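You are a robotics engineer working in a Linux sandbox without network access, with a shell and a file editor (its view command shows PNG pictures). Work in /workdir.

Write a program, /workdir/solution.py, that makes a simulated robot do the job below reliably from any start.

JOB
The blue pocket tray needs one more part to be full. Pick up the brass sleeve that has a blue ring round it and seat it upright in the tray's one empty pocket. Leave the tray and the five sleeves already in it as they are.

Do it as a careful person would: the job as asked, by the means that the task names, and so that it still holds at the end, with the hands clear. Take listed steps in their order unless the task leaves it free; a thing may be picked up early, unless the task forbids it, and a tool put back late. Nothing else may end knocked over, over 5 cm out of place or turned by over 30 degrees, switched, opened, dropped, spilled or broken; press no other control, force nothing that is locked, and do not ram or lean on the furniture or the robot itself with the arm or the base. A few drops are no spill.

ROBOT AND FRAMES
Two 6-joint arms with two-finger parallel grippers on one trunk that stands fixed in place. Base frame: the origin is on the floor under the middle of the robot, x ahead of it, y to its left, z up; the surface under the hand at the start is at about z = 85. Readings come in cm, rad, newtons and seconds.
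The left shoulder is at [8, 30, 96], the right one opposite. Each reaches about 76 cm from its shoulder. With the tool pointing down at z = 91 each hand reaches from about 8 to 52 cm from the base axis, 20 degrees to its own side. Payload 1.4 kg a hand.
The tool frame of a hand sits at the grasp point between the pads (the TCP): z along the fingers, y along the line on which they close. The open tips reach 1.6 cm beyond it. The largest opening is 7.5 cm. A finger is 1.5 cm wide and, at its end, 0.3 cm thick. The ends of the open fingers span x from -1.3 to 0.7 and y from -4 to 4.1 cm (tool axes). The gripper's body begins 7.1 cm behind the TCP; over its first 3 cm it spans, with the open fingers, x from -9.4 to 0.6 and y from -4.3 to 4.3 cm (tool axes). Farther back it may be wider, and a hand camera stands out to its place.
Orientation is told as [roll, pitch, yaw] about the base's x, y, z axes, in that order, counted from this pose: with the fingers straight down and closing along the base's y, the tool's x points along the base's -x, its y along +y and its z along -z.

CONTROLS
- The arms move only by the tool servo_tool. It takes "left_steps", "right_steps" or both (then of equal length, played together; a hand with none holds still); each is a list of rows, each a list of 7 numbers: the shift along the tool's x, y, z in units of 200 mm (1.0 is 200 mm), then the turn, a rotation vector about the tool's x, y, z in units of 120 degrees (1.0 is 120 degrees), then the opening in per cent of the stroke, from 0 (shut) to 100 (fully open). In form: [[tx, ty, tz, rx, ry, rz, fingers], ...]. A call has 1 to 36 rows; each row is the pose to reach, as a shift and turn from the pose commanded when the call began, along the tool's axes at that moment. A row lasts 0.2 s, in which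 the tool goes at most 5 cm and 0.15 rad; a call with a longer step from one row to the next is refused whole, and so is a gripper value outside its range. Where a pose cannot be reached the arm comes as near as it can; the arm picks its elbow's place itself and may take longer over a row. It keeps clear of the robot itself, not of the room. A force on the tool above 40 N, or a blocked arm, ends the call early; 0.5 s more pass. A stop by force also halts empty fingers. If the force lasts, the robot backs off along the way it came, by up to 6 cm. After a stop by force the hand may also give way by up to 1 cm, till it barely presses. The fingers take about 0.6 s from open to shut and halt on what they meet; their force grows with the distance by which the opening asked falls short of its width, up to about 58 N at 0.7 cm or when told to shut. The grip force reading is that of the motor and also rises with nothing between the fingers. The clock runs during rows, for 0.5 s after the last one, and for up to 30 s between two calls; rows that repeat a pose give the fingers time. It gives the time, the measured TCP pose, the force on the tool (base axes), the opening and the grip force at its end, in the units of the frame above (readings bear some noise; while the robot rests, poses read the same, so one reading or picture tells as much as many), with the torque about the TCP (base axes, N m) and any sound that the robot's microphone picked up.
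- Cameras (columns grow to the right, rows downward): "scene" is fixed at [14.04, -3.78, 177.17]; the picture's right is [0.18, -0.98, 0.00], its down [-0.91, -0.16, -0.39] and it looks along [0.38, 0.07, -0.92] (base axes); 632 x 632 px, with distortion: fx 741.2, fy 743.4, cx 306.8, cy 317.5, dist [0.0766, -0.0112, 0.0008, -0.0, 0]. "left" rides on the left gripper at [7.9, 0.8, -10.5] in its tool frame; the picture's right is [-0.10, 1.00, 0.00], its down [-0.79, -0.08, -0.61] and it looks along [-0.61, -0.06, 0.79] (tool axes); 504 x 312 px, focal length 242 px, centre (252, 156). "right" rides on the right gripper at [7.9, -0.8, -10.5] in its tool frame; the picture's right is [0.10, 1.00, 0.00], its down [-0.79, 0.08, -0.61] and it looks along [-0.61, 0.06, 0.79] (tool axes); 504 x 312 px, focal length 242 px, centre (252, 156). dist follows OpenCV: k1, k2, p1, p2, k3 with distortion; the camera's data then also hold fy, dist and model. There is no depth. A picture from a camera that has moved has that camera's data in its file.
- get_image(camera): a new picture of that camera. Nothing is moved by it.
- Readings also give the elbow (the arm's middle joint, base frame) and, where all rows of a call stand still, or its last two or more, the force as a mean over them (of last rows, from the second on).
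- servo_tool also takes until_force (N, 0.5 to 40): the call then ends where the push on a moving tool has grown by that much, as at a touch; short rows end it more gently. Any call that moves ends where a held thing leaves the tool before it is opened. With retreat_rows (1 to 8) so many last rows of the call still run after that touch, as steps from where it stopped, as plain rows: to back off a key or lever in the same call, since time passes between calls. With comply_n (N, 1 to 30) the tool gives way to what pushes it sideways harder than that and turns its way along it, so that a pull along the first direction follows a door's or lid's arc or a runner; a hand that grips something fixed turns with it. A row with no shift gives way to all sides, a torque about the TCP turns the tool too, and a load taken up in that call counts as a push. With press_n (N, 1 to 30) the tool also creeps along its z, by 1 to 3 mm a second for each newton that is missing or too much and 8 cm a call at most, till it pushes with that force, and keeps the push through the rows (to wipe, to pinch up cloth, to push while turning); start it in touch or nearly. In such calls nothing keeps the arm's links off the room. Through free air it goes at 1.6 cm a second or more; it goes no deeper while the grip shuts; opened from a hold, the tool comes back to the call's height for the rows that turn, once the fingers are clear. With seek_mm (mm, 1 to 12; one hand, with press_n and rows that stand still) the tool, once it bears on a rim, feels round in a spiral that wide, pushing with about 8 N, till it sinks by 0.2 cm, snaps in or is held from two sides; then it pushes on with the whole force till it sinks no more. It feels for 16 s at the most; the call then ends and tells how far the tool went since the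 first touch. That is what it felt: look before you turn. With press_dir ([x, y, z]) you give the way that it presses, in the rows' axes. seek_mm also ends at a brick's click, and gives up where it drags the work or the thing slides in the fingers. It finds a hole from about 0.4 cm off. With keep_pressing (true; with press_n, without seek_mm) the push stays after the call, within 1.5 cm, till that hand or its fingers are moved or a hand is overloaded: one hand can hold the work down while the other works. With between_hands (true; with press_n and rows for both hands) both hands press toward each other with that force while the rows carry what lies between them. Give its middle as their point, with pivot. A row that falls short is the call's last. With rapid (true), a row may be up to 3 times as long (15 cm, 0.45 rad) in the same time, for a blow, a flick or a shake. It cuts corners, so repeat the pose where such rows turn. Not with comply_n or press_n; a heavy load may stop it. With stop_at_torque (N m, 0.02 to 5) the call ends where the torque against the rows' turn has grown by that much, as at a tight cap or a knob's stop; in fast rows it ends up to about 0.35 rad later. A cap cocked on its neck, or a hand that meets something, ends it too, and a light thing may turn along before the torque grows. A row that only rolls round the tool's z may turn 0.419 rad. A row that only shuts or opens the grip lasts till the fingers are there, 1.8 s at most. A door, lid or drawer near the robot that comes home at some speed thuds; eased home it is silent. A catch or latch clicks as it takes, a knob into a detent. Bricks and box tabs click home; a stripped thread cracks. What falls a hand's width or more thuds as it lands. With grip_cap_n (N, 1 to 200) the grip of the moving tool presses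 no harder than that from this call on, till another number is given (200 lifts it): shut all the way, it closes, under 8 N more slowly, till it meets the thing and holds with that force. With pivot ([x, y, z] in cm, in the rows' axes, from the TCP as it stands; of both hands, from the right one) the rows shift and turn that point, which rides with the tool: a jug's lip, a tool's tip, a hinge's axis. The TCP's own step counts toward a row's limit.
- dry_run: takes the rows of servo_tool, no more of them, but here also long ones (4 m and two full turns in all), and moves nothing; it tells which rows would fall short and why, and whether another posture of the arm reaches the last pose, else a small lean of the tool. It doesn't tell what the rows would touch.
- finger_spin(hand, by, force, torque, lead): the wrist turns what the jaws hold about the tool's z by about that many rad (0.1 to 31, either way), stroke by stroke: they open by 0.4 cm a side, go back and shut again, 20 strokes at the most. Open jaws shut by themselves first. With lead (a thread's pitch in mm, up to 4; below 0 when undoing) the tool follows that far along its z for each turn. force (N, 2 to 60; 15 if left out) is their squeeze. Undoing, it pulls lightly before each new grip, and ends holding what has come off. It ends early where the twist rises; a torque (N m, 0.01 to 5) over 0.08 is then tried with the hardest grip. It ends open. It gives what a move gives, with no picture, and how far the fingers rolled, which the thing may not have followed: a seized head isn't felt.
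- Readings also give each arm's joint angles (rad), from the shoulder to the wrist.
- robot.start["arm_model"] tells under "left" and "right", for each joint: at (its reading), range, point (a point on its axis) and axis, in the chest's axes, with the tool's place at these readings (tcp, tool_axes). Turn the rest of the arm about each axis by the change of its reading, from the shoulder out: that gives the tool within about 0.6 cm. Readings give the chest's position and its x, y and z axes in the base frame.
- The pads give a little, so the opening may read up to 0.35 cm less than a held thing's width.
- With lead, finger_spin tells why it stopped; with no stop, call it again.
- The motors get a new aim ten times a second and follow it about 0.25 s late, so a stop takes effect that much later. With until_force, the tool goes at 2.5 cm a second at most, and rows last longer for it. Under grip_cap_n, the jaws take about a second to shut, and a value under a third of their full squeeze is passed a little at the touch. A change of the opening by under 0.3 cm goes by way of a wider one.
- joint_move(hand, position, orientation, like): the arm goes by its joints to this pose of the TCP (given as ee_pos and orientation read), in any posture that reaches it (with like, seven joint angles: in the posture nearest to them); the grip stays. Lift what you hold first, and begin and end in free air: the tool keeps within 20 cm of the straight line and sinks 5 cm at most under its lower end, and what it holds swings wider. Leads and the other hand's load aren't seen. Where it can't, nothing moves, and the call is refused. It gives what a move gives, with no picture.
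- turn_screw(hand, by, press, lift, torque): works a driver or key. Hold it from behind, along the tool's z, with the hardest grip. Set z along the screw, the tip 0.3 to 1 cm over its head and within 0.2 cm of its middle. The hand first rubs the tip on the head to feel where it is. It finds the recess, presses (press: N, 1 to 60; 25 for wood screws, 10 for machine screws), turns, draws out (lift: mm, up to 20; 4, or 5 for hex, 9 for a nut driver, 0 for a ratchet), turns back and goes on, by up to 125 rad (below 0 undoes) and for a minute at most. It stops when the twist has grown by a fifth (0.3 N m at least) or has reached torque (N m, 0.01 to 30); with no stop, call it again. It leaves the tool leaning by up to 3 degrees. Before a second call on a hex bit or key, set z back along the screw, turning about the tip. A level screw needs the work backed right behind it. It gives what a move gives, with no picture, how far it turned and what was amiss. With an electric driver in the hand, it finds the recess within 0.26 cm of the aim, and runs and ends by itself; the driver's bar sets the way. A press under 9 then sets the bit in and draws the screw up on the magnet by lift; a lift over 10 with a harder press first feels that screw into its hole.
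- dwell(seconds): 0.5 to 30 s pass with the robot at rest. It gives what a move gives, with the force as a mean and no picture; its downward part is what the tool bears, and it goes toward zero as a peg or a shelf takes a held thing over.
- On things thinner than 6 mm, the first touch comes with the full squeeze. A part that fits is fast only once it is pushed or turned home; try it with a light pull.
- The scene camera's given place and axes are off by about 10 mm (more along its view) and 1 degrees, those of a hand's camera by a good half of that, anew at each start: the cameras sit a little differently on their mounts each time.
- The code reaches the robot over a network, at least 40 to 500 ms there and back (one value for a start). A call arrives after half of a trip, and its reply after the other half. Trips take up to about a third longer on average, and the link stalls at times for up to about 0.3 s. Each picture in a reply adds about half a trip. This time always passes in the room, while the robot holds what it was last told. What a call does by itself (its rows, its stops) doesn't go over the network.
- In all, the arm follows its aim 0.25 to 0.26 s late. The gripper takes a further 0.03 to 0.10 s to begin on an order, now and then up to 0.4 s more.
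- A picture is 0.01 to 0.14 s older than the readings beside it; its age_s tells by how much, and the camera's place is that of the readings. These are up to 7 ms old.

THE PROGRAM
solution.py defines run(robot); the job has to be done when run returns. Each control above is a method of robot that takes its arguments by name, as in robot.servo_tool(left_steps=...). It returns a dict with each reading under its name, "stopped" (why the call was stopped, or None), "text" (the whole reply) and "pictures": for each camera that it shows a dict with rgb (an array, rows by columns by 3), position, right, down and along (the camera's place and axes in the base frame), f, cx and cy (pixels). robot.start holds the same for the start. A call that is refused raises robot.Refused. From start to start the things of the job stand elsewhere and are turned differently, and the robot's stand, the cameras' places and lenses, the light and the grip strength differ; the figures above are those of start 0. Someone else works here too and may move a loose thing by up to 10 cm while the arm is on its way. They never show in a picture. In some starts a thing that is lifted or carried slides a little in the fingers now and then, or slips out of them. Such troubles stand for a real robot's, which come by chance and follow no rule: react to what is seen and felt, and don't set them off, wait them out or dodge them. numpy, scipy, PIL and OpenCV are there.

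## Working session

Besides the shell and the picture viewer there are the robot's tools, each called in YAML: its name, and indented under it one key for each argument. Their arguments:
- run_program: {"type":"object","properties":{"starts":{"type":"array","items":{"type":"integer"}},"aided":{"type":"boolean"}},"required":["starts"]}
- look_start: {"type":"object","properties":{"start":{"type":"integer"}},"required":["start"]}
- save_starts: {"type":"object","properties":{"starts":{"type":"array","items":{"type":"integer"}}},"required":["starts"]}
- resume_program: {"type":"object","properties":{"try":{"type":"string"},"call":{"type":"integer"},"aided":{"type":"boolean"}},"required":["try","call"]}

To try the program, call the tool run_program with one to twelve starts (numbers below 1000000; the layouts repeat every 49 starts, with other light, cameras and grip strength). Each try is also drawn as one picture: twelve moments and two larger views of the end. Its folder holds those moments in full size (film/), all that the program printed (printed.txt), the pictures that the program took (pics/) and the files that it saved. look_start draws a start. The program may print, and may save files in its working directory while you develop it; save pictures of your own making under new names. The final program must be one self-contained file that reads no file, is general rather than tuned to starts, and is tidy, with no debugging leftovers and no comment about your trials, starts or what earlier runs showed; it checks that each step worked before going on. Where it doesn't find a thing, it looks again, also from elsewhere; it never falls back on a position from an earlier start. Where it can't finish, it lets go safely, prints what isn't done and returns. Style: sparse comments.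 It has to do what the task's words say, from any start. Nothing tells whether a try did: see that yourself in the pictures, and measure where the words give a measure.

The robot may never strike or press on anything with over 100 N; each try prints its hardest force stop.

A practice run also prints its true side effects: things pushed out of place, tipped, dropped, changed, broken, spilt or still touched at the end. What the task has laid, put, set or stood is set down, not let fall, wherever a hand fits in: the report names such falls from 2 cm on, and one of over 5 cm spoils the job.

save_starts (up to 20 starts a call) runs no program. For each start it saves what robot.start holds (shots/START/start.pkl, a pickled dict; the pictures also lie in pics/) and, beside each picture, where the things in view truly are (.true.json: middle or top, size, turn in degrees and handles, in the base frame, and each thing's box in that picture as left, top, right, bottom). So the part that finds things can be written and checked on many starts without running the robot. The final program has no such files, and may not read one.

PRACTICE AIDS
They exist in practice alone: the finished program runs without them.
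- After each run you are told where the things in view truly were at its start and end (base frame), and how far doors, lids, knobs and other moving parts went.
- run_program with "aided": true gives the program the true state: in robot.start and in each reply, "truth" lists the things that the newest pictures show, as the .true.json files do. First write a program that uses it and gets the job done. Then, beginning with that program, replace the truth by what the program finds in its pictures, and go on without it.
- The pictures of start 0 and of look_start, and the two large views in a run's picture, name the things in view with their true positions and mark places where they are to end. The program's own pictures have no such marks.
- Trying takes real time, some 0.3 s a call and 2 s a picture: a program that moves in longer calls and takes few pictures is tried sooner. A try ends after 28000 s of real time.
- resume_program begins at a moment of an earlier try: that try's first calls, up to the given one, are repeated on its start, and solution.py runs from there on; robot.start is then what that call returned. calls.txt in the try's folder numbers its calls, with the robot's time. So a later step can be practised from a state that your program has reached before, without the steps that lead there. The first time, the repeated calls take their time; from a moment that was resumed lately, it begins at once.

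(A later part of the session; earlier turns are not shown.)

```bash
cd /workdir; cat dev/p1_motion.py dev/p2_vision.py dev/p3_models.py
```

```text
import copy
from collections import namedtuple
from contextlib import suppress
from functools import partial

import cv2
import numpy as np
from scipy.spatial.transform import Rotation as Rot

UP = np.array([0., 0., 1.])
DOWN = np.diag([-1., 1., -1.])
JOINTS = [0, 1, 3, 4, 5, 6]
SAG = np.array([0, .63, .70, 5.2, 3.4, 3.4]) * 1e-3      # rad per cm of lever, under the sleeve's weight
FRICTION = np.array([4.5, 12, 9.5, 6.5, 6, 4.5]) * 1e-3  # rad by which a moving joint trails
ELBOW_MIN = .58
OPENING = 7.5


class Trouble(Exception):
    """A step did not work; the job starts over from a new look."""


def unit(v):
    return v / np.linalg.norm(v, axis=-1, keepdims=True)


def flat(v):
    return np.array([v[0], v[1], 0.])


def turn(w):
    return cv2.Rodrigues(np.asarray(w, float))[0]


def rotvec(R):
    return Rot.from_matrix(R).as_rotvec()


def tool_axes(yaw, tilt):
    return turn(yaw * UP) @ turn([0, -tilt, 0]) @ DOWN


class Arm:
    """Moves one soft arm, commanding it ahead of its sag and friction."""

    def __init__(self, robot, side):
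        self.robot, self.side, self.reading = robot, side, robot.start
        model = robot.start['arm_model'][side]
        chest = np.array(robot.start['chest position'])
        axes = np.array(robot.start['chest axes']).T
        self.zero = np.array(model['at'])[JOINTS]
        self.points = np.array(model['point'])[JOINTS] @ axes.T + chest
        self.axes = unit(np.array(model['axis'])[JOINTS] @ axes.T)
        self.tcp0 = axes @ model['tcp'] + chest
        self.tool0 = Rot.from_matrix(axes @ np.array(model['tool_axes']).T).as_matrix()
        self.low, self.high = (np.array(model['range'])[JOINTS] + [.05, -.05]).T
        self.low[2] = ELBOW_MIN
        self.base = flat(self.points[0])
        self.command = self.pose
        self.bias = np.zeros((2, 6))
        self.load, self.width = 0, OPENING
        self.stopped = False

    @property
    def q(self):
        return np.array(self.reading[self.side + '_joint angles'])[JOINTS]

    @property
    def pose(self):
        R = Rot.from_euler('xyz', self.reading[self.side + '_orientation']).as_matrix() @ DOWN
        return np.array(self.reading[self.side + '_ee_pos']), R

    @property
    def gap(self):
        return self.reading[self.side + '_grip_width']

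    def forward(self, q):
        R, t, points, axes = np.eye(3), np.zeros(3), [], []
        for point, axis, angle in zip(self.points, self.axes, q - self.zero):
            points.append(R @ point + t)
            axes.append(R @ axis)
            R = R @ turn(axis * angle)
            t = points[-1] - R @ point
        p = R @ self.tcp0 + t
        return p, R @ self.tool0, np.hstack([np.cross(axes, p - np.array(points)), axes]).T

    def inverse(self, p, R, q=None):
        """Joint angles that come nearest to a pose, and how far off they leave it (cm)."""
        q = np.clip(self.q if q is None else q, self.low, self.high)
        weight = np.array([1, 1, 1, 20, 20, 20.])
        for _ in range(25):
            here, axes, J = self.forward(q)
            miss = weight * np.r_[p - here, rotvec(R @ axes.T)]
            J = weight[:, None] * J
            for _ in range(2):
                step = np.linalg.solve(J.T @ J + .1 * np.eye(6), J.T @ miss)
                J = J * ~((q <= self.low) & (step < 0) | (q >= self.high) & (step > 0))
            if np.abs(step).max() < 1e-4:
                break
            q = np.clip(q + step * min(1, .3 / np.abs(step).max()), self.low, self.high)
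        return q, np.linalg.norm(miss)

    def bearing(self, p):
        return np.arctan2(p[1] - self.base[1], p[0] - self.base[0])

    def move(self, *poses, step=2., load=None, width=None, learn=True):
        """Go through the poses in eased straight lines, taking up or giving off load on the way."""
        path, last, q = [], self.pose, self.q
        for p, R in poses:
            shift, w = p - last[0], rotvec(R @ last[1].T)
            before, q = q, self.inverse(p, R, q)[0]
            rate = .03 + .05 * np.clip(min(q[2], before[2]) - ELBOW_MIN, 0, 1)
            n = int(max(np.linalg.norm(shift) / step, np.linalg.norm(w) / .07, np.abs(q - before).max() / rate)) + 2
            path += [(last[0] + shift * s, turn(w * s) @ last[1]) for s in np.sin(np.arange(1, n + 1) / n * np.pi / 2) ** 2]
            last = p, R
        if load is None:
            load = self.load
        path += path[-1:] * (int(np.ceil(6 * abs(load - self.load))) - len(path))
        q, way, commands = self.q, np.zeros(6), []
        for k, pose in enumerate(path):
            before, q = q, self.inverse(*pose, q)[0]
            way = np.clip(way + (q - before) / .002, -1, 1)
            share = self.load + np.clip(load - self.load, -(k + 1) / 6, (k + 1) / 6)
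            lead = share * (SAG * self.forward(q)[2][2] + self.bias[1]) + self.bias[0]
            commands.append(self.forward(q + lead + FRICTION * way)[:2])
        self.load = load
        self.play(commands + commands[-1:], width)
        if learn:
            self.bias[load] += .4 * np.clip(q - self.q, -.015, .015)

    def fingers(self, width):
        self.play([self.command] * 4, width)

    def play(self, commands, width=None):
        if width is not None:
            self.width = width
        dense, last = [], self.command
        for p, R in commands:
            shift, w = p - last[0], rotvec(R @ last[1].T)
            n = int(max(np.linalg.norm(shift) / 4.5, np.linalg.norm(w) / .14)) + 1
            dense += [(last[0] + shift * k / n, turn(w * k / n) @ last[1]) for k in range(1, n + 1)]
            last = p, R
        for first in range(0, len(dense), 36):
            p0, R0 = self.command
            part = dense[first:first + 36]
            rows = [np.r_[R0.T @ (p - p0) / 20, rotvec(R0.T @ R) / np.radians(120),
                          100 * self.width / OPENING].tolist() for p, R in part]
            self.reading = self.robot.servo_tool(**{self.side + '_steps': rows})
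            self.command = part[-1]
            if self.reading['stopped']:
                self.command, self.stopped = self.pose, True
                raise Trouble(self.reading['stopped'])

    def resync(self):
        """After a stop the commanded pose is unknown; command a known one."""
        p, R = self.pose
        self.stopped, self.bias = False, np.zeros((2, 6))
        self.reading = self.robot.joint_move(hand=self.side, position=p.tolist(),
                                             orientation=Rot.from_matrix(R @ DOWN).as_euler('xyz').tolist(),
                                             like=self.reading[self.side + '_joint angles'])
        self.command = p, R


class View:
    """A picture with its camera pose, colour maps and edge-direction maps."""

    def __init__(self, picture, pose=None):
        self.position, self.axes = pose or camera_pose(picture)
        self.focal = np.array([picture['f'], picture.get('fy', picture['f'])])
        self.centre = np.array([picture['cx'], picture['cy']]) - .5
        self.dist = picture.get('dist', [0, 0])
        rgb = blur(picture['rgb'].astype('f4'), 1) + 20
        light, blue = np.log(rgb.mean(2)), np.log(rgb[..., 2] / rgb[..., 0])
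        light, blue = light - np.median(light), blue - np.median(blue)
        self.light, self.blue = light, blue
        self.colours = np.dstack([np.clip((blue - .2) / .12, -1, 1), np.clip(-blue / .2, -1, 1),
                                  np.clip((light - blur(light, 8)) / .35, -1, 1)])
        self.channels = np.dstack([rgb.mean(2) / blur(rgb.mean(2), 6), blue])
        slope = np.stack([cv2.Sobel(self.channels, -1, *d) / 8 for d in ((1, 0), (0, 1))], -1) @ [1, 1j]
        edges = (slope ** 2).sum(2) / ((np.abs(slope) ** 2).sum(2) + .02 ** 2)
        self.edges = np.dstack([edges.real, edges.imag]).astype('f4')
        self.free = np.ones(blue.shape, 'f4')
        self.maps = {}

    def without(self, *bodies):
        """The same view with the outlines of these point sets masked."""
        view = copy.copy(self)
        view.free, view.maps = self.free.copy(), {}
        for points in bodies:
            hull = cv2.convexHull(np.clip(self.project(points), -2000, 2000).astype(np.int32))
            cv2.fillConvexPoly(view.free, hull, 0)
            cv2.polylines(view.free, [hull], True, 0, 5)
        return view

    def level(self, size):
        if size not in self.maps:
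            free = self.free[..., None]
            self.maps[size] = np.pad(np.dstack([blur(self.edges * free, size) * max(1, size / 2),
                                                blur(self.colours * free, size / 2)]), [(1, 1), (1, 1), (0, 0)])
        return self.maps[size]

    def project(self, points):
        local = (points - self.position) @ self.axes
        xy = local[..., :2] / np.maximum(local[..., 2:], .5)
        r2 = np.minimum((xy ** 2).sum(-1, keepdims=True), 2)
        return xy * (1 + r2 * (self.dist[0] + r2 * self.dist[1])) * self.focal + self.centre

    def ray(self, pixel):
        xy = (pixel - self.centre) / self.focal
        xy = xy / (1 + self.dist[0] * (xy ** 2).sum(-1, keepdims=True))
        return np.insert(xy, 2, 1, -1) @ self.axes.T

    def trace(self, edges):
        """Pixels and unit normals of edge samples (point, tangent)."""
        pixels = self.project(edges[..., 0, :])
        along = self.project(edges[..., 0, :] + .01 * edges[..., 1, :]) - pixels
        return pixels, unit(along[..., ::-1] * [1, -1] + 1e-9)

    def score(self, shape, t, R, size):
        """How well a shape matches at each of many poses."""
        maps = self.level(size)
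        look = lambda uv: maps[np.clip(uv[..., 1] + 1.5, 0, len(maps) - 1).astype(int),
                               np.clip(uv[..., 0] + 1.5, 0, maps.shape[1] - 1).astype(int)]
        points, tangents, spots = (x @ np.swapaxes(R, -1, -2) for x in (*shape.edges.swapaxes(0, 1), shape.spots))
        pixels, normal = self.trace(np.stack(np.broadcast_arrays(points + t[:, None], tangents), -2))
        x, y = normal[..., 0], normal[..., 1]
        found = look(pixels)
        score = (found[..., 0] * (x * x - y * y) + found[..., 1] * 2 * x * y).mean(1)
        return score + (look(self.project(spots + t[:, None]))[..., 2:] * shape.tints).sum((1, 2))

    def tint(self, shape, pose):
        """How well the colours match where the shape is in view; 1 at best."""
        uv = self.project(world(pose, shape.spots)).astype('f4')[None]
        tints = shape.tints * cv2.remap(self.free, uv, None, cv2.INTER_NEAREST).T
        colours = cv2.remap(self.colours, uv, None, cv2.INTER_LINEAR)[0]
        return (colours * tints).sum() / max(np.abs(tints).sum(), .3 * np.abs(shape.tints).sum())

    def offsets(self, pixels, normals, reach):
        """Distance along each normal to the best edge nearby, and how clear that edge is."""
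        steps = np.arange(-reach - 1, reach + 1.1, .5)
        uv = (pixels[:, None] + steps[:, None] * normals[:, None]).astype('f4')
        profile = cv2.remap(self.channels, uv, None, cv2.INTER_LINEAR, borderMode=cv2.BORDER_REPLICATE)
        slope = np.linalg.norm(profile[:, 2:] - profile[:, :-2], axis=2)
        left, mid, right = slope[:, :-2], slope[:, 1:-1], slope[:, 2:]
        steps = steps[2:-2]
        way = cv2.remap(self.edges, uv[:, 2:-2], None, cv2.INTER_LINEAR) @ [1, 1j]
        clear = np.clip((way * (normals @ [1, -1j])[:, None] ** 2).real, 0, 1) * ((mid > left) & (mid >= right))
        best = np.arange(len(uv)), (clear * mid ** .3 * np.exp(-(steps / reach) ** 2)).argmax(1)
        shift = (right - left)[best] / (2 * mid - left - right + 1e-6)[best] / 4
        seen = cv2.remap(self.free, uv, None, cv2.INTER_NEAREST).min(1)
        return steps[best[1]] + np.clip(shift, -.25, .25), clear[best] * seen, seen


def blur(image, size):
    return cv2.GaussianBlur(image, (0, 0), size)


def camera_pose(picture):
    axes = np.array([picture['right'], picture['down'], picture['along']]).T
    return np.array(picture['position']), Rot.from_matrix(axes).as_matrix()


def local(pose, points):
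    return (points - pose[0]) @ pose[1]


def world(pose, points):
    return points @ pose[1].T + pose[0]


def relative(pose, other):
    return local(pose, other[0]), pose[1].T @ other[1]


def compose(pose, other):
    return world(pose, other[0]), pose[1] @ other[1]


def search(view, model, pose, spread, sizes=(6, 6, 6, 3, 3, 3, 1.5, 1.5, 1.5)):
    """Coarse-to-fine random search for the pose at which a model matches the picture."""
    random = np.random.default_rng(0)
    mean, cover = np.zeros(6), np.eye(6)
    for size in sizes:
        shape = model(local(moved(pose, spread @ mean), view.position))
        tries = np.vstack([mean, random.multivariate_normal(mean, cover, 300)])
        change = tries @ spread.T
        score = view.score(shape, pose[0] + change[:, :3], Rot.from_rotvec(change[:, 3:]).as_matrix() @ pose[1], size)
        best = tries[np.argsort(.004 * (tries ** 2).sum(1) - score)[:24]]
        mean, cover = best[:10].mean(0), np.cov(best.T) + .15 * cover
    return moved(pose, spread @ mean)


def moved(pose, change):
    return pose[0] + change[:3], turn(change[3:]) @ pose[1]


def refine(view, model, pose, spread, guess=None):
    """Least-squares fit of a model's edges; gives the pose and the share of its edges that were found."""
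    guess = guess or pose
    stiff = np.linalg.inv(spread @ spread.T)
    for reach in (5, 5, 4, 3, 3, 2, 2):
        edges = model(local(pose, view.position)).edges @ pose[1].T
        lever = edges[:, 0].copy()
        edges[:, 0] += pose[0]
        pixels, normals = view.trace(edges)
        offset, clear, seen = view.offsets(pixels, normals, reach)
        J = np.stack([((view.project(edges[:, 0] + .01 * e) - pixels) * normals).sum(1) * 100 for e in np.eye(3)], 1)
        J = np.hstack([J, np.cross(lever, J)])
        drift = np.r_[pose[0] - guess[0], rotvec(pose[1] @ guess[1].T)]
        step = np.zeros(6)
        for _ in range(3):
            weight = clear / (1 + ((offset - J @ step) / (.3 * reach)) ** 2) / 2
            step = np.linalg.solve(J.T * weight @ J + stiff, J.T @ (weight * offset) - stiff @ drift)
        pose = moved(pose, step)
    return pose, ((clear > .3) & (np.abs(offset) < 1.5)).sum() / max(seen.sum(), .3 * len(seen))


def line(a, b, n):
    a, b = np.array(a, float), np.array(b, float)
    return np.stack([a + (np.arange(n)[:, None] + .5) / n * (b - a), np.tile(unit(b - a), (n, 1))], 1)


def arc(centre, radius, n, middle=0., half=np.pi):
    angle = middle + half * ((2 * np.arange(n) + 1) / n - 1)
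    c, s, zero = np.cos(angle), np.sin(angle), np.zeros(n)
    return np.stack([centre + radius * np.c_[c, s, zero], np.c_[-s, c, zero]], 1)


class Shape:
    """Edge samples, and groups of spots that should be more or less blue, yellow and bright."""

    def __init__(self, edges, groups=(), shown=None):
        def keep(samples):
            visible = shown and shown(samples[:, 0])
            return samples[visible] if np.any(visible) else samples

        self.edges = keep(np.vstack(edges))
        groups = [(keep(x)[:, 0], tint) for x, tint in groups]
        self.spots = np.vstack([np.zeros((0, 3))] + [x for x, _ in groups])
        self.tints = np.vstack([np.zeros((0, 3))] + [np.tile(t, (len(x), 1)) / len(x) for x, t in groups])


BENCH = 85.
RADIUS, BORE, HEIGHT, BAND = 2.69, 1.92, 6.33, (4.76, 5.22)
FLOOR, WALL, POCKET, PITCH, PLATE, STOCK = .6, 1., (3.07, 3.6), (7.8, 7.5), (8.1, 11.45), (2.71, 6.6)
FINGER = np.array([[-4.74, 3.75, -4.17], [-.89, 3.75, 1.6], [.3, 3.75, 1.6], [.5, 3.99, 1.53],
                   [.75, 4.3, -1.47], [1.1, 5.55, -5.41], [.77, 5.79, -6.2], [.99, 3.75, -5.38]])
BLUE, YELLOW, BRIGHT = np.eye(3)


def fingers_model(eye):
    return Shape([line(FINGER[a] * [1, side, 1], FINGER[b] * [1, side, 1], n) for side in (1, -1)
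                  for a, b, n in ((0, 1, 14), (1, 2, 3), (3, 4, 10), (4, 5, 14), (5, 6, 5), (2, 7, 8))])


def facing(eye, centre, radius):
    """Middle and half width of the part of an upright cylinder that faces the eye."""
    way = (eye - centre)[:2]
    return np.arctan2(way[1], way[0]), np.arccos(min(radius / np.linalg.norm(way), 1))


def tube(eye, foot, low, radius, high, n):
    middle, half = facing(eye, foot, radius)
    top = foot + high * UP
    edges = [arc(top, radius, n, middle, np.pi if eye[2] > top[2] else half)]
    if eye[2] - top[2] > .15 * np.linalg.norm(eye - top):
        edges.append(arc(top, BORE, n * 3 // 4))
    if half > .3:
        for angle in (middle - half, middle + half):
            side = foot + radius * np.array([np.cos(angle), np.sin(angle), 0])
            edges.append(line(side + low * UP, side + (high - .3) * UP, n * 3 // 4))
    return edges


def sleeve_model(eye, sunk=False):
    """The ringed sleeve, from the middle of its foot; a pocket's wall hides the foot of a sunk one."""
    middle, half = facing(eye, 0 * UP, RADIUS)
    around = lambda z, n=16: arc(z * UP, RADIUS, n, middle, .85 * half)
    body = np.vstack([around(z, 8) for z in (1.5, 2.8, BAND[0] - .6, BAND[1] + .6)])
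    edges = tube(eye, 0 * UP, 1.5 if sunk else .2, RADIUS, HEIGHT, 32) + [around(z) for z in BAND]
    return Shape(edges + ([] if sunk else [around(0, 24)]),
                 [(around(np.mean(BAND)), .4 * BLUE), (body, .1 * YELLOW - .3 * BLUE)])


def hidden(eye, points, foot, radius, height):
    """Which points lie behind an upright cylinder."""
    way, start = eye - points, points - foot
    a, b = (way[:, :2] ** 2).sum(1), (way * start)[:, :2].sum(1)
    root = np.sqrt(np.maximum(b * b - a * ((start[:, :2] ** 2).sum(1) - radius ** 2), 0))
    ends = np.sort((np.array([[0], [height]]) - start[:, 2]) / (way[:, 2] + 1e-9), 0)
    enter = np.maximum(np.maximum((-b - root) / a, ends[0]), 0)
    return (np.minimum((root - b) / a, ends[1]) - enter) * np.linalg.norm(way, axis=1) > .15


class Tray:
    """The tray, from the floor of its empty pocket, with x toward its other row."""

    def __init__(self, column):
        self.slots = np.array([[i * PITCH[0], (j - column) * PITCH[1], 0] for i in (0, 1) for j in (-1, 0, 1)])
        self.filled = self.slots[np.abs(self.slots).sum(1) > 0]
        self.middle = self.slots.mean(0)

    def outline(self, margin, z, n):
        corners = self.middle + np.array([[1, 1, 0], [-1, 1, 0], [-1, -1, 0], [1, -1, 0]]) * np.r_[np.add(PLATE, margin), 0]
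        return np.vstack([line(corners[k - 1] + z * UP, corners[k] + z * UP, n) for k in range(4)])

    def __call__(self, eye):
        edges = [self.outline(0, 0, 24)]
        for slot in self.slots:
            n = 24 if slot.any() else 48
            edges += [arc(slot + WALL * UP, r, n) for r in POCKET]
            edges.append(arc(slot, POCKET[1], n // 2, *facing(eye, slot, POCKET[1])))
        for slot in self.filled:
            edges += tube(eye, slot, WALL + .5, *STOCK, 20)
        rims = np.vstack([arc(slot + WALL * UP, np.mean(POCKET), 12) for slot in self.slots])
        empty = np.vstack([arc(WALL * UP, r, 8) for r in (1, 2, 3.2)])
        tops = np.vstack([arc(slot + STOCK[1] * UP, (RADIUS + BORE) / 2, 12) for slot in self.filled])
        bores = np.vstack([arc(slot + STOCK[1] * UP, 1.2, 6) for slot in self.filled])

        def shown(points):
            behind = [hidden(eye, points, slot, *STOCK) for slot in self.filled]
            behind += [hidden(eye, points, slot, POCKET[1], WALL) for slot in self.slots]
            return ~np.any(behind, 0)

        return Shape(edges, [(np.vstack([rims, self.outline(-.5, 0, 10)]), .15 * BLUE), (empty, .1 * BLUE),
                             (self.outline(1.5, -FLOOR, 10), -.1 * BLUE), (tops, .1 * (BRIGHT - BLUE)),
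                             (bores, -.05 * (BRIGHT + BLUE))], shown)


def leeway(lever, shift, swing, spin=0.):
    """Spread of a pose that is off by a shift, a swing about the camera and a spin about the vertical."""
    parts = np.zeros((6, 7))
    parts[:3, :3] = np.eye(3) * shift
    parts[:, 3:6] = swing * np.vstack([np.cross(np.eye(3), lever).T, np.eye(3)])
    parts[5, 6] = spin
    return np.linalg.cholesky(parts @ parts.T)
```

```bash
cd /workdir; cat dev/p4_find.py dev/p5_hand.py
```

```text
Fit = namedtuple('Fit', 'model pose share tint')


def fit(view, model, guess, shift, swing, spin=0.):
    spread = leeway(guess[0] - view.position, shift, swing, spin)
    pose, share = refine(view, model, search(view, model, guess, spread), spread, guess)
    return Fit(model, pose, share, view.tint(model(local(pose, view.position)), pose))


def best_fit(fits):
    good = [f for f in fits if f and f.share > .6 and f.tint > .5]
    return max(good, key=lambda f: f.share + f.tint, default=None)


def spun(angles):
    return Rot.from_rotvec(np.multiply.outer(angles, UP)).as_matrix()


def peaks(points, scores, apart, count):
    """Indices of the best points that lie apart from each other."""
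    scores, best = scores.copy(), []
    while len(best) < count and np.isfinite(scores).any():
        best.append(scores.argmax())
        scores[np.linalg.norm(points - points[best[-1]], axis=1) < apart] = -np.inf
    return best


def scan(view, shape, t, R, size):
    R = np.broadcast_to(R, (len(t), 3, 3))
    return np.concatenate([view.score(shape, t[k:k + 500], R[k:k + 500], size) for k in range(0, len(t), 500)])


def find_rims(view, level=BENCH):
    """Feet of what look like upright sleeves on the bench, and how clear each one is."""
    top = (HEIGHT + .5) * UP
    shape = Shape([arc(top, RADIUS, 20), arc(top, BORE, 16)],
                  [(arc(top, (RADIUS + BORE) / 2, 16), .5 * BRIGHT), (arc(top, 1.4, 10), -.3 * BRIGHT)])
    grid = np.mgrid[25:92:.45, -60:60:.45, level:level + 1].reshape(3, -1).T
    scores = scan(view, shape, grid, np.eye(3), 1.5)
    best = [k for k in peaks(grid, scores, 4, 20) if scores[k] > .5]
    return grid[best], scores[best]


def find_tray(view, rims, scores, swing):
    """The tray whose filled pockets best explain the rims."""
    turns, options = spun(np.radians(np.arange(0, 360, 4))), []
    for tray in map(Tray, (-1, 0, 1)):
        slots = np.vstack([0 * UP, tray.filled]) @ turns.swapaxes(1, 2)
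        for rim in rims:
            for k in range(1, 6):
                places = slots + rim - slots[:, k:k + 1]
                near = (np.exp(-((places[:, :, None] - rims) ** 2).sum(-1)) * scores).max(2)
                votes = near[:, 1:].sum(1) - near[:, 0]
                best = votes.argmax()
                options.append((votes[best], tray, (places[best, 0] + FLOOR * UP, turns[best])))
    marks = np.array([np.r_[t, 10 * R[:2, 0]] for _, _, (t, R) in options])
    return best_fit([fit(view, *options[k][1:], .6, swing, .03)
                     for k in peaks(marks, np.array([option[0] for option in options]), 3, 4)])


def track_tray(view, tray):
    """The tray at or around the place where it was last seen."""
    found = best_fit([fit(view, tray.model, tray.pose, .4, .02, .01)])
    if found and found.share > .8:
        return found
    t, R = tray.pose
    grid = np.mgrid[-12:12.1:1.2, -12:12.1:1.2, -1.2:1.3:1.2, -.2:.21:.2].reshape(4, -1).T
    places, turns = t + grid[:, :3], spun(grid[:, 3]) @ R
    scores = scan(view, tray.model(local(tray.pose, view.position)), places, turns, 6)
    guesses = [tray.pose] + [(places[k], turns[k]) for k in peaks(places, scores, 3, 3)]
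    return best_fit([found] + [fit(view, tray.model, guess, .8, .04, .06) for guess in guesses])


def track_sleeve(view, guess, sunk=False):
    """The ringed sleeve near a guess."""
    fits = []
    for shift, swing in ((.3, .03), (.8, .08)):
        fits.append(fit(view, partial(sleeve_model, sunk=sunk), guess, shift, swing))
        if fits[-1].share > .8 and fits[-1].tint > .5:
            break
    return best_fit(fits)


def find_sleeve(view, sunk=False):
    """The ringed sleeve, wherever a thin blue band shows at the height of one that stands on the bench."""
    model = partial(sleeve_model, sunk=sunk)
    band = cv2.morphologyEx(view.blue, cv2.MORPH_TOPHAT, np.ones((19, 1))) * (view.blue > .2) * view.free
    pixels = np.argwhere(band > .2)[:, ::-1]
    seeds = pixels[peaks(pixels, band[band > .2], 3, 400)]
    rays = np.multiply.outer(np.geomspace(7, 50, 24), view.ray(seeds)).reshape(-1, 3)
    feet = view.position + rays + RADIUS * unit(rays * [1, 1, 0]) - np.mean(BAND) * UP
    stands = lambda foot: np.abs(foot[..., 2] - BENCH) < 2 + .12 * np.linalg.norm(foot - view.position, axis=-1)
    feet, rays = feet[stands(feet)], rays[stands(feet)]
    if len(feet) == 0:
        return None
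    eye = np.array([18., 0, view.position[2] - BENCH])
    scores = scan(view, model(eye), feet, spun(np.arctan2(-rays[:, 1], -rays[:, 0])), 3)
    fits = [fit(view, model, (feet[k], np.eye(3)), .6, .05) for k in peaks(feet, scores, 3, 4)]
    return best_fit([f for f in fits if stands(f.pose[0]) and f.share + f.tint > 1.45])


LENS = np.array([7.9, 0, -10.5])
HAND = np.vstack([FINGER, FINGER * [1, -1, 1], LENS + np.mgrid[-1:2:2, -3:4:3, -2:3:4].reshape(3, -1).T,
                  np.mgrid[-9:2:5, -4:5:4, -25:-6:4.5].reshape(3, -1).T])


def heading(R):
    return np.arctan2(-R[0, 1], R[1, 1])


def lean(pose):
    return np.degrees(np.arccos(min(pose[1][2, 2], 1)))


def behind(pose, distance):
    return pose[0] - distance * pose[1][:, 2], pose[1]


def grasp(foot, yaw, tilt):
    """Tool pose on an upright sleeve; a flat hand grips higher, to keep its camera off the bench."""
    R = tool_axes(yaw, tilt)
    return foot + max(4.3, 2 - (R @ LENS)[2]) * UP - np.clip(3 * (tilt - .8), 0, 1.2) * unit(flat(R[:, 2])), R


def clearance(tool, tray):
    """Least distance between the open hand and the sleeves in the tray."""
    off = local(tray.pose, world(tool, HAND))[:, None] - tray.model.filled
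    return np.hypot(*np.maximum([np.linalg.norm(off[..., :2], axis=2) - STOCK[0], off[..., 2] - STOCK[1]], 0)).min()


class Hand(Arm):
    """An arm with its camera, which is calibrated on the fingers and levelled on what stands upright."""

    def __init__(self, robot, side):
        super().__init__(robot, side)
        self.nominal = self.mount = relative(self.pose, camera_pose(robot.start['pictures'][side]))
        self.mount_share = 0.
        self.skew = np.eye(3)
        self.seen_from = self.pose
        self.held = self.origin = None
        self.parked = False

    @property
    def tool(self):
        p, R = self.pose
        return p, R @ self.skew

    def go(self, *poses, **options):
        self.parked = False
        self.move(*[(p, R @ self.skew.T) for p, R in poses], **options)

    def shift(self, by, **options):
        p, R = self.tool
        self.go((p + by, R), **options)

    def strain(self, pose):
        """Cost of a pose that stretches the elbow or is out of reach."""
        q, miss = self.inverse(pose[0], pose[1] @ self.skew.T)
        return 200 * max(.95 - q[2], 0) ** 2 + 100 * miss

    def travel(self, pose, width=OPENING):
        """Go to a pose by way of a safe height."""
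        p, R = self.tool
        rise = [(p + (BENCH + 13 - p[2]) * UP, R)] if p[2] < BENCH + 12 else []
        self.go(*rise, pose, step=3, width=width)

    def park(self):
        if not self.parked:
            self.travel((self.base + [25, 1.5 * np.sign(self.base[1]), BENCH + 16], tool_axes(0, .5)))
            self.parked = True

    def hover(self, foot, yaw):
        """Take a good view of a place from above and behind it."""
        for k in range(20):
            R = tool_axes(yaw, .38 + .04 * k)
            pose = foot + 13.5 * UP - (7 + k) * unit(flat(R[:, 2])), R
            if self.strain(pose) < 1:
                break
        self.travel(pose)

    def calibrate(self, picture):
        view, origin = View(picture, self.nominal), (np.zeros(3), np.eye(3))
        spread = np.diag([.7, .4, .7, .01, .01, .01])
        pose = search(view, fingers_model, origin, spread, (12, 12, 6, 6, 6, 3, 3, 1.5))
        pose, share = refine(view, fingers_model, pose, spread, origin)
        if share > max(self.mount_share, .5):
            self.mount, self.mount_share = relative(pose, self.nominal), share

    def look(self):
        """A new view from the hand's camera, with the fingers masked."""
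        picture = self.robot.get_image(camera=self.side)['pictures'][self.side]
        if self.gap > OPENING - .1 and self.mount_share < .85:
            self.calibrate(picture)
        p, R = compose(camera_pose(picture), relative(self.nominal, (np.zeros(3), np.eye(3))))
        self.seen_from = p, R @ self.skew
        finger = np.vstack([FINGER, [[-6, 3.75, -8], [1, 5.8, -8]]]) - [0, (OPENING - self.gap) / 2, 0]
        view = View(picture, compose(self.seen_from, self.mount))
        return view.without(*[world(self.seen_from, finger * [1, side, 1]) for side in (1, -1)])

    def level(self, found, gain=1.):
        """Correct the tool's tilt by something that stands upright; gives its corrected fit."""
        seen = relative(self.seen_from, found.pose)
        p, R = self.seen_from
        fix = turn(gain * R.T @ np.cross(found.pose[1][:, 2], UP))
        self.skew, self.seen_from = self.skew @ fix, (p, R @ fix)
        return found._replace(pose=compose(self.seen_from, seen))

    def check_hold(self, sunk=False):
        """Measure how the sleeve sits in the fingers; gives the view with the sleeve masked."""
        if not self.holding:
            raise Trouble('the sleeve is not in the fingers')
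        view = self.look()
        found = track_sleeve(view, compose(self.seen_from, self.held), sunk)
        if not found:
            raise Trouble('the sleeve is not seen in the fingers')
        self.held = relative(self.seen_from, found.pose)
        return view.without(world(found.pose, np.vstack([arc(z * UP, RADIUS, 24)[:, 0] for z in (0, HEIGHT)])))

    @property
    def holding(self):
        return self.held is not None and abs(self.gap - 2 * RADIUS) < .8

    @property
    def foot(self):
        return world(self.tool, self.held[0])

    @property
    def grip_height(self):
        return -self.held[0] @ self.held[1][:, 2]

    def carrying(self, foot, yaw):
        """Tool pose that holds the sleeve upright with its foot at a place."""
        R = self.tool[1]
        R = turn(np.cross(R @ self.held[1][:, 2], UP)) @ R
        R = turn((yaw - heading(R)) * UP) @ R
        return foot - R @ self.held[0], R

    def set_down(self, height, width):
        """Lower the sleeve till the hand is held back by it, let go and draw back."""
        for drop in (height + .6, .9, .9, .9):
            aim = self.tool[0][2] - drop
            self.shift(-drop * UP, step=.5, learn=False)
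            if self.tool[0][2] > aim + .45:
                break
        self.shift(-.1 * UP, load=0, learn=False)
        self.fingers(width)
        self.held = None
        self.withdraw()

    def withdraw(self):
        self.shift(5 * unit(UP - self.tool[1][:, 2]), step=1, load=0)
```

```bash
cd /workdir; cat dev/p6_job.py dev/p9_debug.py dev/build.sh
```

```text
CARRY, OVER = 3.2, STOCK[1] + 2.7
TILTS = np.radians(np.arange(35, 73, 3.7))


def in_tray(tray, point, margin=0.):
    return (np.abs(local(tray.pose, point) - tray.model.middle)[:2] < np.add(PLATE, margin)).all()


class Job:
    def __init__(self, robot):
        self.robot = robot
        self.hands = [Hand(robot, side) for side in ('left', 'right')]
        self.tray = None
        self.scene = None

    def step(self):
        """Look at the pocket and, unless the sleeve is seated, bring the sleeve nearer to that."""
        self.tray = self.tray or self.search_tray()
        placer = min(self.hands, key=lambda hand: np.linalg.norm(flat(self.tray.pose[0]) - hand.base))
        sleeve = self.inspect(placer)
        if sleeve and in_tray(self.tray, sleeve.pose[0], -1):
            off = local(self.tray.pose, sleeve.pose[0]) - self.tray.model.slots
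            if np.linalg.norm(off, axis=1).min() < .8 and lean(sleeve.pose) < 6:
                return True
            self.pick(placer, sleeve.pose, self.facing_tray(placer), 6.8)
            self.seat(placer)
            return False
        hand, yaw, sleeve = self.search_sleeve(placer)
        tilt = self.pick(hand, sleeve, yaw)
        if hand is placer and tilt < .85:
            self.seat(hand)
        else:
            self.stage(hand, placer)
        return False

    def park(self, but=None):
        for hand in self.hands:
            if hand is not but:
                hand.park()

    def facing_tray(self, hand):
        yaws = heading(self.tray.pose[1]) + np.arange(4) * np.pi / 2
        return yaws[np.cos(yaws - hand.bearing(self.tray.pose[0])).argmax()]

    def survey(self):
        """The tray and the feet of the sleeves that the scene camera shows."""
        self.park()
        self.scene = View(self.robot.get_image(camera='scene')['pictures']['scene'])
        rims, scores = find_rims(self.scene)
        return find_tray(self.scene, rims, scores, .015), rims[scores > 1]

    def lookouts(self):
        """Views of the bench from each hand in turn."""
        for hand in self.hands:
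            inward = -np.sign(hand.base[1])
            for yaw, reach, tilt in ((.3, 28, .3), (.8, 32, .3), (.5, 42, .5), (-.3, 28, .3)):
                R = tool_axes(inward * yaw, tilt)
                hand.travel((hand.base + reach * unit(flat(R[:, 2])) + (BENCH + 18) * UP, R))
                yield hand.look()
            hand.park()

    def search_tray(self):
        tray = self.survey()[0]
        if tray:
            return tray
        for view in self.lookouts():
            tray = best_fit([find_tray(view, *find_rims(view, BENCH + off), .05) for off in (-2, 0, 2)])
            if tray:
                return tray
        raise Trouble('the tray is not found')

    def inspect(self, hand):
        """Measure the tray from above its pocket; gives the sleeve if that shows too."""
        self.park(but=hand)
        for _ in range(2):
            aim = self.tray.pose[0]
            hand.hover(aim, self.facing_tray(hand))
            view = hand.look()
            self.tray = track_tray(view, self.tray)
            if not self.tray:
                raise Trouble('the tray is not where it was seen')
            if np.linalg.norm(self.tray.pose[0] - aim) < 5:
                break
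        sleeve = track_sleeve(view, self.tray.pose, True) or find_sleeve(view, True)
        seen = sleeve and relative(self.tray.pose, sleeve.pose)
        self.tray = hand.level(self.tray)
        return sleeve and sleeve._replace(pose=compose(self.tray.pose, seen))

    def candidates(self):
        """Places where the sleeve may stand: first by the scene camera, then by the hands."""
        tray, rims = self.survey()
        if tray:
            shift = flat(world(self.tray.pose, self.tray.model.middle) - world(tray.pose, tray.model.middle))
            self.scene.position, rims = self.scene.position + shift, rims + shift
        yield from sorted([rim for rim in rims if not in_tray(self.tray, rim)], key=np.linalg.norm)[:2]
        for view in self.lookouts():
            found = find_sleeve(view)
            if found:
                yield flat(found.pose[0]) + BENCH * UP

    def search_sleeve(self, placer):
        """Bring the best hand over the ringed sleeve; gives that hand, its heading and the sleeve's pose."""
        for foot in self.candidates():
            for _ in range(3):
                plans = [(cost - 25 * (hand is placer and tilt < .82), hand, yaw)
                         for hand in self.hands for cost, yaw, tilt in [self.plan(hand, foot)]]
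                cost, hand, yaw = min(plans, key=lambda plan: plan[0])
                if cost > 400:
                    break
                self.park(but=hand)
                hand.hover(foot, yaw)
                view = hand.look()
                found = track_sleeve(view, (foot, np.eye(3))) or find_sleeve(view)
                if not found:
                    break
                aim, foot = foot, hand.level(found, .8).pose[0]
                if np.linalg.norm(flat(foot - aim)) < 4:
                    return hand, yaw, (foot, np.eye(3))
        raise Trouble('no upright ringed sleeve is found within reach')

    def plan(self, hand, foot, yaws=None):
        """Cost, heading and tilt of the easiest grasp that keeps clear of the tray."""
        bearing, best = hand.bearing(foot), (np.inf, 0, 0)
        for yaw in yaws or bearing + np.array([0, .2, -.2, .45, -.45]):
            for tilt in TILTS:
                pose = grasp(foot, yaw, tilt)
                cost = 57 * (tilt - TILTS[0]) + 15 * abs(yaw - bearing)
                if cost > best[0]:
                    break
                room = min(clearance(behind(pose, d), self.tray) for d in (0, 3, 6))
                best = min(best, (cost + hand.strain(pose) + 8 * max(3.5 - room, 0) ** 2, yaw, tilt))
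        return best

    def pick(self, hand, sleeve, yaw, width=OPENING):
        """Close in on the sleeve step by step, grip it and lift it a little; gives the hand's tilt."""
        on_bench = width == OPENING
        tilt = self.plan(hand, sleeve[0], [yaw])[2]
        for gap, tolerance in ((7, 1.2), (4, .5), (1.8, .4), (0, .4)):
            if gap == 4:
                tilt = self.plan(hand, sleeve[0], [yaw])[2]
            for _ in range(3):
                hand.go(behind(compose(sleeve, grasp(0 * UP, yaw, tilt)), gap), step=.6 + .2 * gap, width=width)
                found = track_sleeve(hand.look(), sleeve, not on_bench)
                if not found or np.linalg.norm(found.pose[0] - sleeve[0]) > 2.5:
                    raise Trouble('the sleeve is no longer where it was seen')
                t, R = hand.level(found, .6 * on_bench).pose
                sleeve = t, np.eye(3) if on_bench else turn(np.cross(UP, R[:, 2]))
                miss = local(hand.seen_from, behind(compose(sleeve, grasp(0 * UP, yaw, tilt)), gap)[0])
                if np.linalg.norm(miss * [.7, 1, .7]) < tolerance:
                    break
            else:
                if abs(miss[1]) > 2 * tolerance or np.linalg.norm(miss) > 3 * tolerance:
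                    raise Trouble('the hand does not get to the sleeve')
        hand.held = relative(hand.seen_from, sleeve)
        if on_bench:
            hand.origin = sleeve[0]
        hand.fingers(0)
        hand.check_hold(not on_bench)
        inward = np.clip(20 * (1 - hand.q[2]), 0, 8) * on_bench * unit(hand.base - flat(hand.foot))
        hand.shift(CARRY * UP + inward, load=1, step=.8)
        hand.check_hold()
        return tilt

    def stage(self, hand, placer):
        """Stand the sleeve on bare bench beside the tray, where the placing hand can take it well."""
        tray, options = self.tray, []
        side = np.sign(local(tray.pose, hand.foot)[1])
        spots = world(tray.pose, np.array([[x, tray.model.middle[1] + side * y, 0] for x in (0, 2, 4, 6) for y in (18, 20, 23, 26)]))
        patches = [self.scene.project(arc(flat(spot) + BENCH * UP, 4.5, 24)[:, 0]).astype('f4')[None] for spot in spots]
        light = np.array([cv2.remap(self.scene.light, uv, None, cv2.INTER_LINEAR)[0] for uv in patches])
        for spot, odd in zip(spots, (np.abs(light - np.median(light)) > .35).sum(1)):
            spot[2] = hand.origin[2]
            pose = hand.carrying(spot, hand.bearing(spot))
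            cost = self.plan(placer, spot, [placer.bearing(spot)])[0] + hand.strain(pose) + 10 * odd
            options.append((cost + 8 * max(3.5 - clearance(pose, tray), 0) ** 2 - min(local(tray.pose, spot)[0], 3), spot))
        self.stand(hand, min(options, key=lambda option: option[0])[1])

    def stand(self, hand, spot):
        yaw = hand.bearing(spot)
        hand.go(hand.carrying(spot + CARRY * UP, yaw))
        with suppress(Trouble):
            hand.check_hold()
        hand.go(hand.carrying(spot + 1.3 * UP, yaw), step=.8)
        hand.set_down(hand.foot[2] - spot[2], OPENING)

    def seat(self, hand):
        """Carry the sleeve over the pocket and lower it in, correcting by sight at each height."""
        yaw, pocket = self.facing_tray(hand), self.tray.pose[0]
        if not in_tray(self.tray, hand.foot):
            gate = local(self.tray.pose, hand.foot)
            gate[:2] *= min(1, 18 / np.linalg.norm(gate[:2]))
            half = (yaw + heading(hand.tool[1])) / 2
            hand.go(*[hand.carrying(world(self.tray.pose, np.r_[gate[:2], z]), half) for z in (CARRY, OVER)])
            hand.check_hold()
            if hand.grip_height > HEIGHT - .2:
                raise Trouble('the sleeve has slid too far in the fingers')
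            hand.go(hand.carrying(pocket + OVER * UP, yaw))
            self.sight(hand)
            self.align(hand, OVER * UP, .9)
        self.align(hand, 4.5 * UP, .5)
        aim = np.array([-.12, 0, 0]) @ turn(yaw * UP).T @ self.tray.pose[1]     # pressed, the hand yields forward
        for _ in range(5):
            self.align(hand, aim + (WALL + .7) * UP, .15)
            hand.go(hand.carrying(world(self.tray.pose, aim + .3 * UP), yaw), step=.4, learn=False)
            off = self.sight(hand, True)
            if off[2] < .8 and np.linalg.norm(off[:2]) < .6:
                return hand.set_down(max(off[2], 0), 6.3)
            aim = np.clip(aim - .3 * flat(off), -.25, .25)
        raise Trouble('the sleeve does not go into the pocket')

    def sight(self, hand, sunk=False):
        """Where the held sleeve's foot is, from the pocket's floor."""
        found = track_tray(hand.check_hold(sunk), self.tray)
        if not found:
            raise Trouble('the tray is not where it was seen')
        self.tray = hand.level(found)
        return local(self.tray.pose, world(hand.seen_from, hand.held[0]))

    def align(self, hand, aim, tolerance):
        miss = local(self.tray.pose, hand.foot) - aim
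        for _ in range(5):
            if abs(miss[2]) < .35 + .2 * aim[2] and np.linalg.norm(miss[:2]) < tolerance:
                return
            hand.go(hand.carrying(world(self.tray.pose, aim), self.facing_tray(hand)), step=.4 + .1 * aim[2])
            miss = self.sight(hand) - aim
        if np.linalg.norm(miss[:2]) > 2 * tolerance:
            raise Trouble('the sleeve does not line up with the pocket')

    def recover(self):
        """Put a held sleeve back where it was taken, and get the hands clear."""
        for hand in self.hands:
            if hand.holding:
                near = not self.tray or in_tray(self.tray, hand.foot, 6)
                height = BENCH + FLOOR + OVER if near else hand.origin[2] + CARRY
                hand.shift((height - hand.foot[2]) * UP, step=1, load=1)
            elif not hand.parked:
                if .5 < hand.gap < 6:
                    hand.fingers(hand.gap + 1)
                hand.held = None
                hand.withdraw()
            if hand.stopped:
                hand.resync()
            if hand.holding:
                hand.go(hand.carrying(flat(hand.origin) + height * UP, hand.bearing(hand.origin)))
                self.stand(hand, hand.origin)
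            hand.park()


def run(robot):
    job, troubled = Job(robot), False
    for _ in range(10):
        try:
            if troubled:
                job.recover()
            troubled = False
            if job.step():
                job.park()
                print('The sleeve is seated in the pocket.')
                return
        except (Trouble, robot.Refused) as trouble:
            print('Starting over:', trouble)
            troubled = True
    with suppress(Trouble, robot.Refused):
        job.recover()
    print('Not done: the ringed sleeve is not seated in the tray.')


import pickle as _pk, time as _tm, traceback as _tb
_LOG, _T = [], open('trace.txt', 'w')
_cur = {}
np.set_printoptions(precision=2, suppress=True, linewidth=200)
def _p(*a): print(*a, file=_T, flush=True)
def _fit(name):
    f = globals()[name]
    def g(view, *a, **k):
        r = f(view, *a, **k)
        if _LOG: _LOG[-1]['fits'].append((name, (view.position, view.axes), r and (r.pose, r.share, r.tint, getattr(r.model, 'middle', None))))
        _p('     ', name, r and f'{r.pose[0]} lean {lean(r.pose):.1f} yaw {np.degrees(heading(r.pose[1])):.0f} {r.share:.2f}/{r.tint:.2f}')
        return r
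    globals()[name] = g
for _n in ('find_tray', 'track_tray', 'track_sleeve', 'find_sleeve'): _fit(_n)
def _meth(cls, name, show=None):
    f = getattr(cls, name)
    def g(self, *a, **k):
        if not show: _p('==', name, *[getattr(x, 'side', x) for x in a if not isinstance(x, tuple)])
        r = f(self, *a, **k)
        if show: show(self, r, a, k)
        return r
    setattr(cls, name, g)
for _n in ('step', 'inspect', 'search_sleeve', 'pick', 'stage', 'seat', 'recover'): _meth(Job, _n)
_meth(Hand, 'set_down')
_meth(Job, 'sight', lambda s, r, a, k: _p('      off', r, 'held', a[0].held[0], 'lean %.1f' % lean(compose(a[0].tool, a[0].held))))
_meth(Hand, 'calibrate', lambda s, r, a, k: _p('      mount', s.mount[0] - s.nominal[0], round(s.mount_share, 2)))
_meth(Arm, 'move', lambda s, r, a, k: _p(f"  mv {s.side[0]} t{s.reading['t']:.0f}", a[-1][0], 'tilt %.0f' % np.degrees(np.arccos(-a[-1][1][2, 2])), 'err', s.pose[0] - a[-1][0],
      'rot %.1f' % np.degrees(np.linalg.norm(rotvec(s.pose[1] @ a[-1][1].T))), 'q3 %.2f' % s.q[2], 'w', s.gap, 'L%d' % s.load, 'skew', np.degrees(rotvec(s.skew)).round(0)))
class _Robot:
    def __init__(self, robot):
        self.r, self.Refused, self.start, self.n = robot, robot.Refused, dict(robot.start), 0
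        if 'left' not in self.start.get('pictures', {}) or 'right' not in self.start['pictures']:
            self.start['pictures'] = {s: robot.get_image(camera=s)['pictures'][s] for s in ('left', 'right')}
        self.last = self.start
    def __getattr__(self, name):
        def call(**k):
            self.n += 1
            try: r = getattr(self.r, name)(**k)
            except self.Refused as e: _p('REFUSED', name, e); raise
            if name == 'get_image':
                _LOG.append(dict(cam=k['camera'], pic=r['pictures'][k['camera']], reading=self.last, truth=r.get('truth'), fits=[], call=self.n))
                tr = [(x['centre'], x['tilt']) for x in r.get('truth') or [] if x['name'].startswith('blue')]
                _p(f'    #{len(_LOG) - 1} c{self.n}', k['camera'], *tr)
            else:
                self.last = r
                if r['stopped'] or 'sound' in r['text'] or 'heard' in r['text']: _p('  !!', self.n, r['stopped'], [l for l in r['text'].split('\n') if 'sound' in l or 'heard' in l])
            return r
        return call
_run = run
def run(robot):
    r = _Robot(robot)
    try: _run(r)
    except BaseException: _p(_tb.format_exc()); print('CRASH')
    finally: _pk.dump((r.start, _LOG), open('log.pkl', 'wb'))
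#!/bin/bash
cd /workdir
cat dev/p1_motion.py dev/p2_vision.py dev/p3_models.py dev/p4_find.py dev/p5_hand.py dev/p6_job.py > solution.py
[ "$1" = debug ] && cat dev/p9_debug.py $2 >> solution.py
python3 -m pyflakes solution.py 2>/dev/null; python3 -m py_compile solution.py && wc -l solution.py
```

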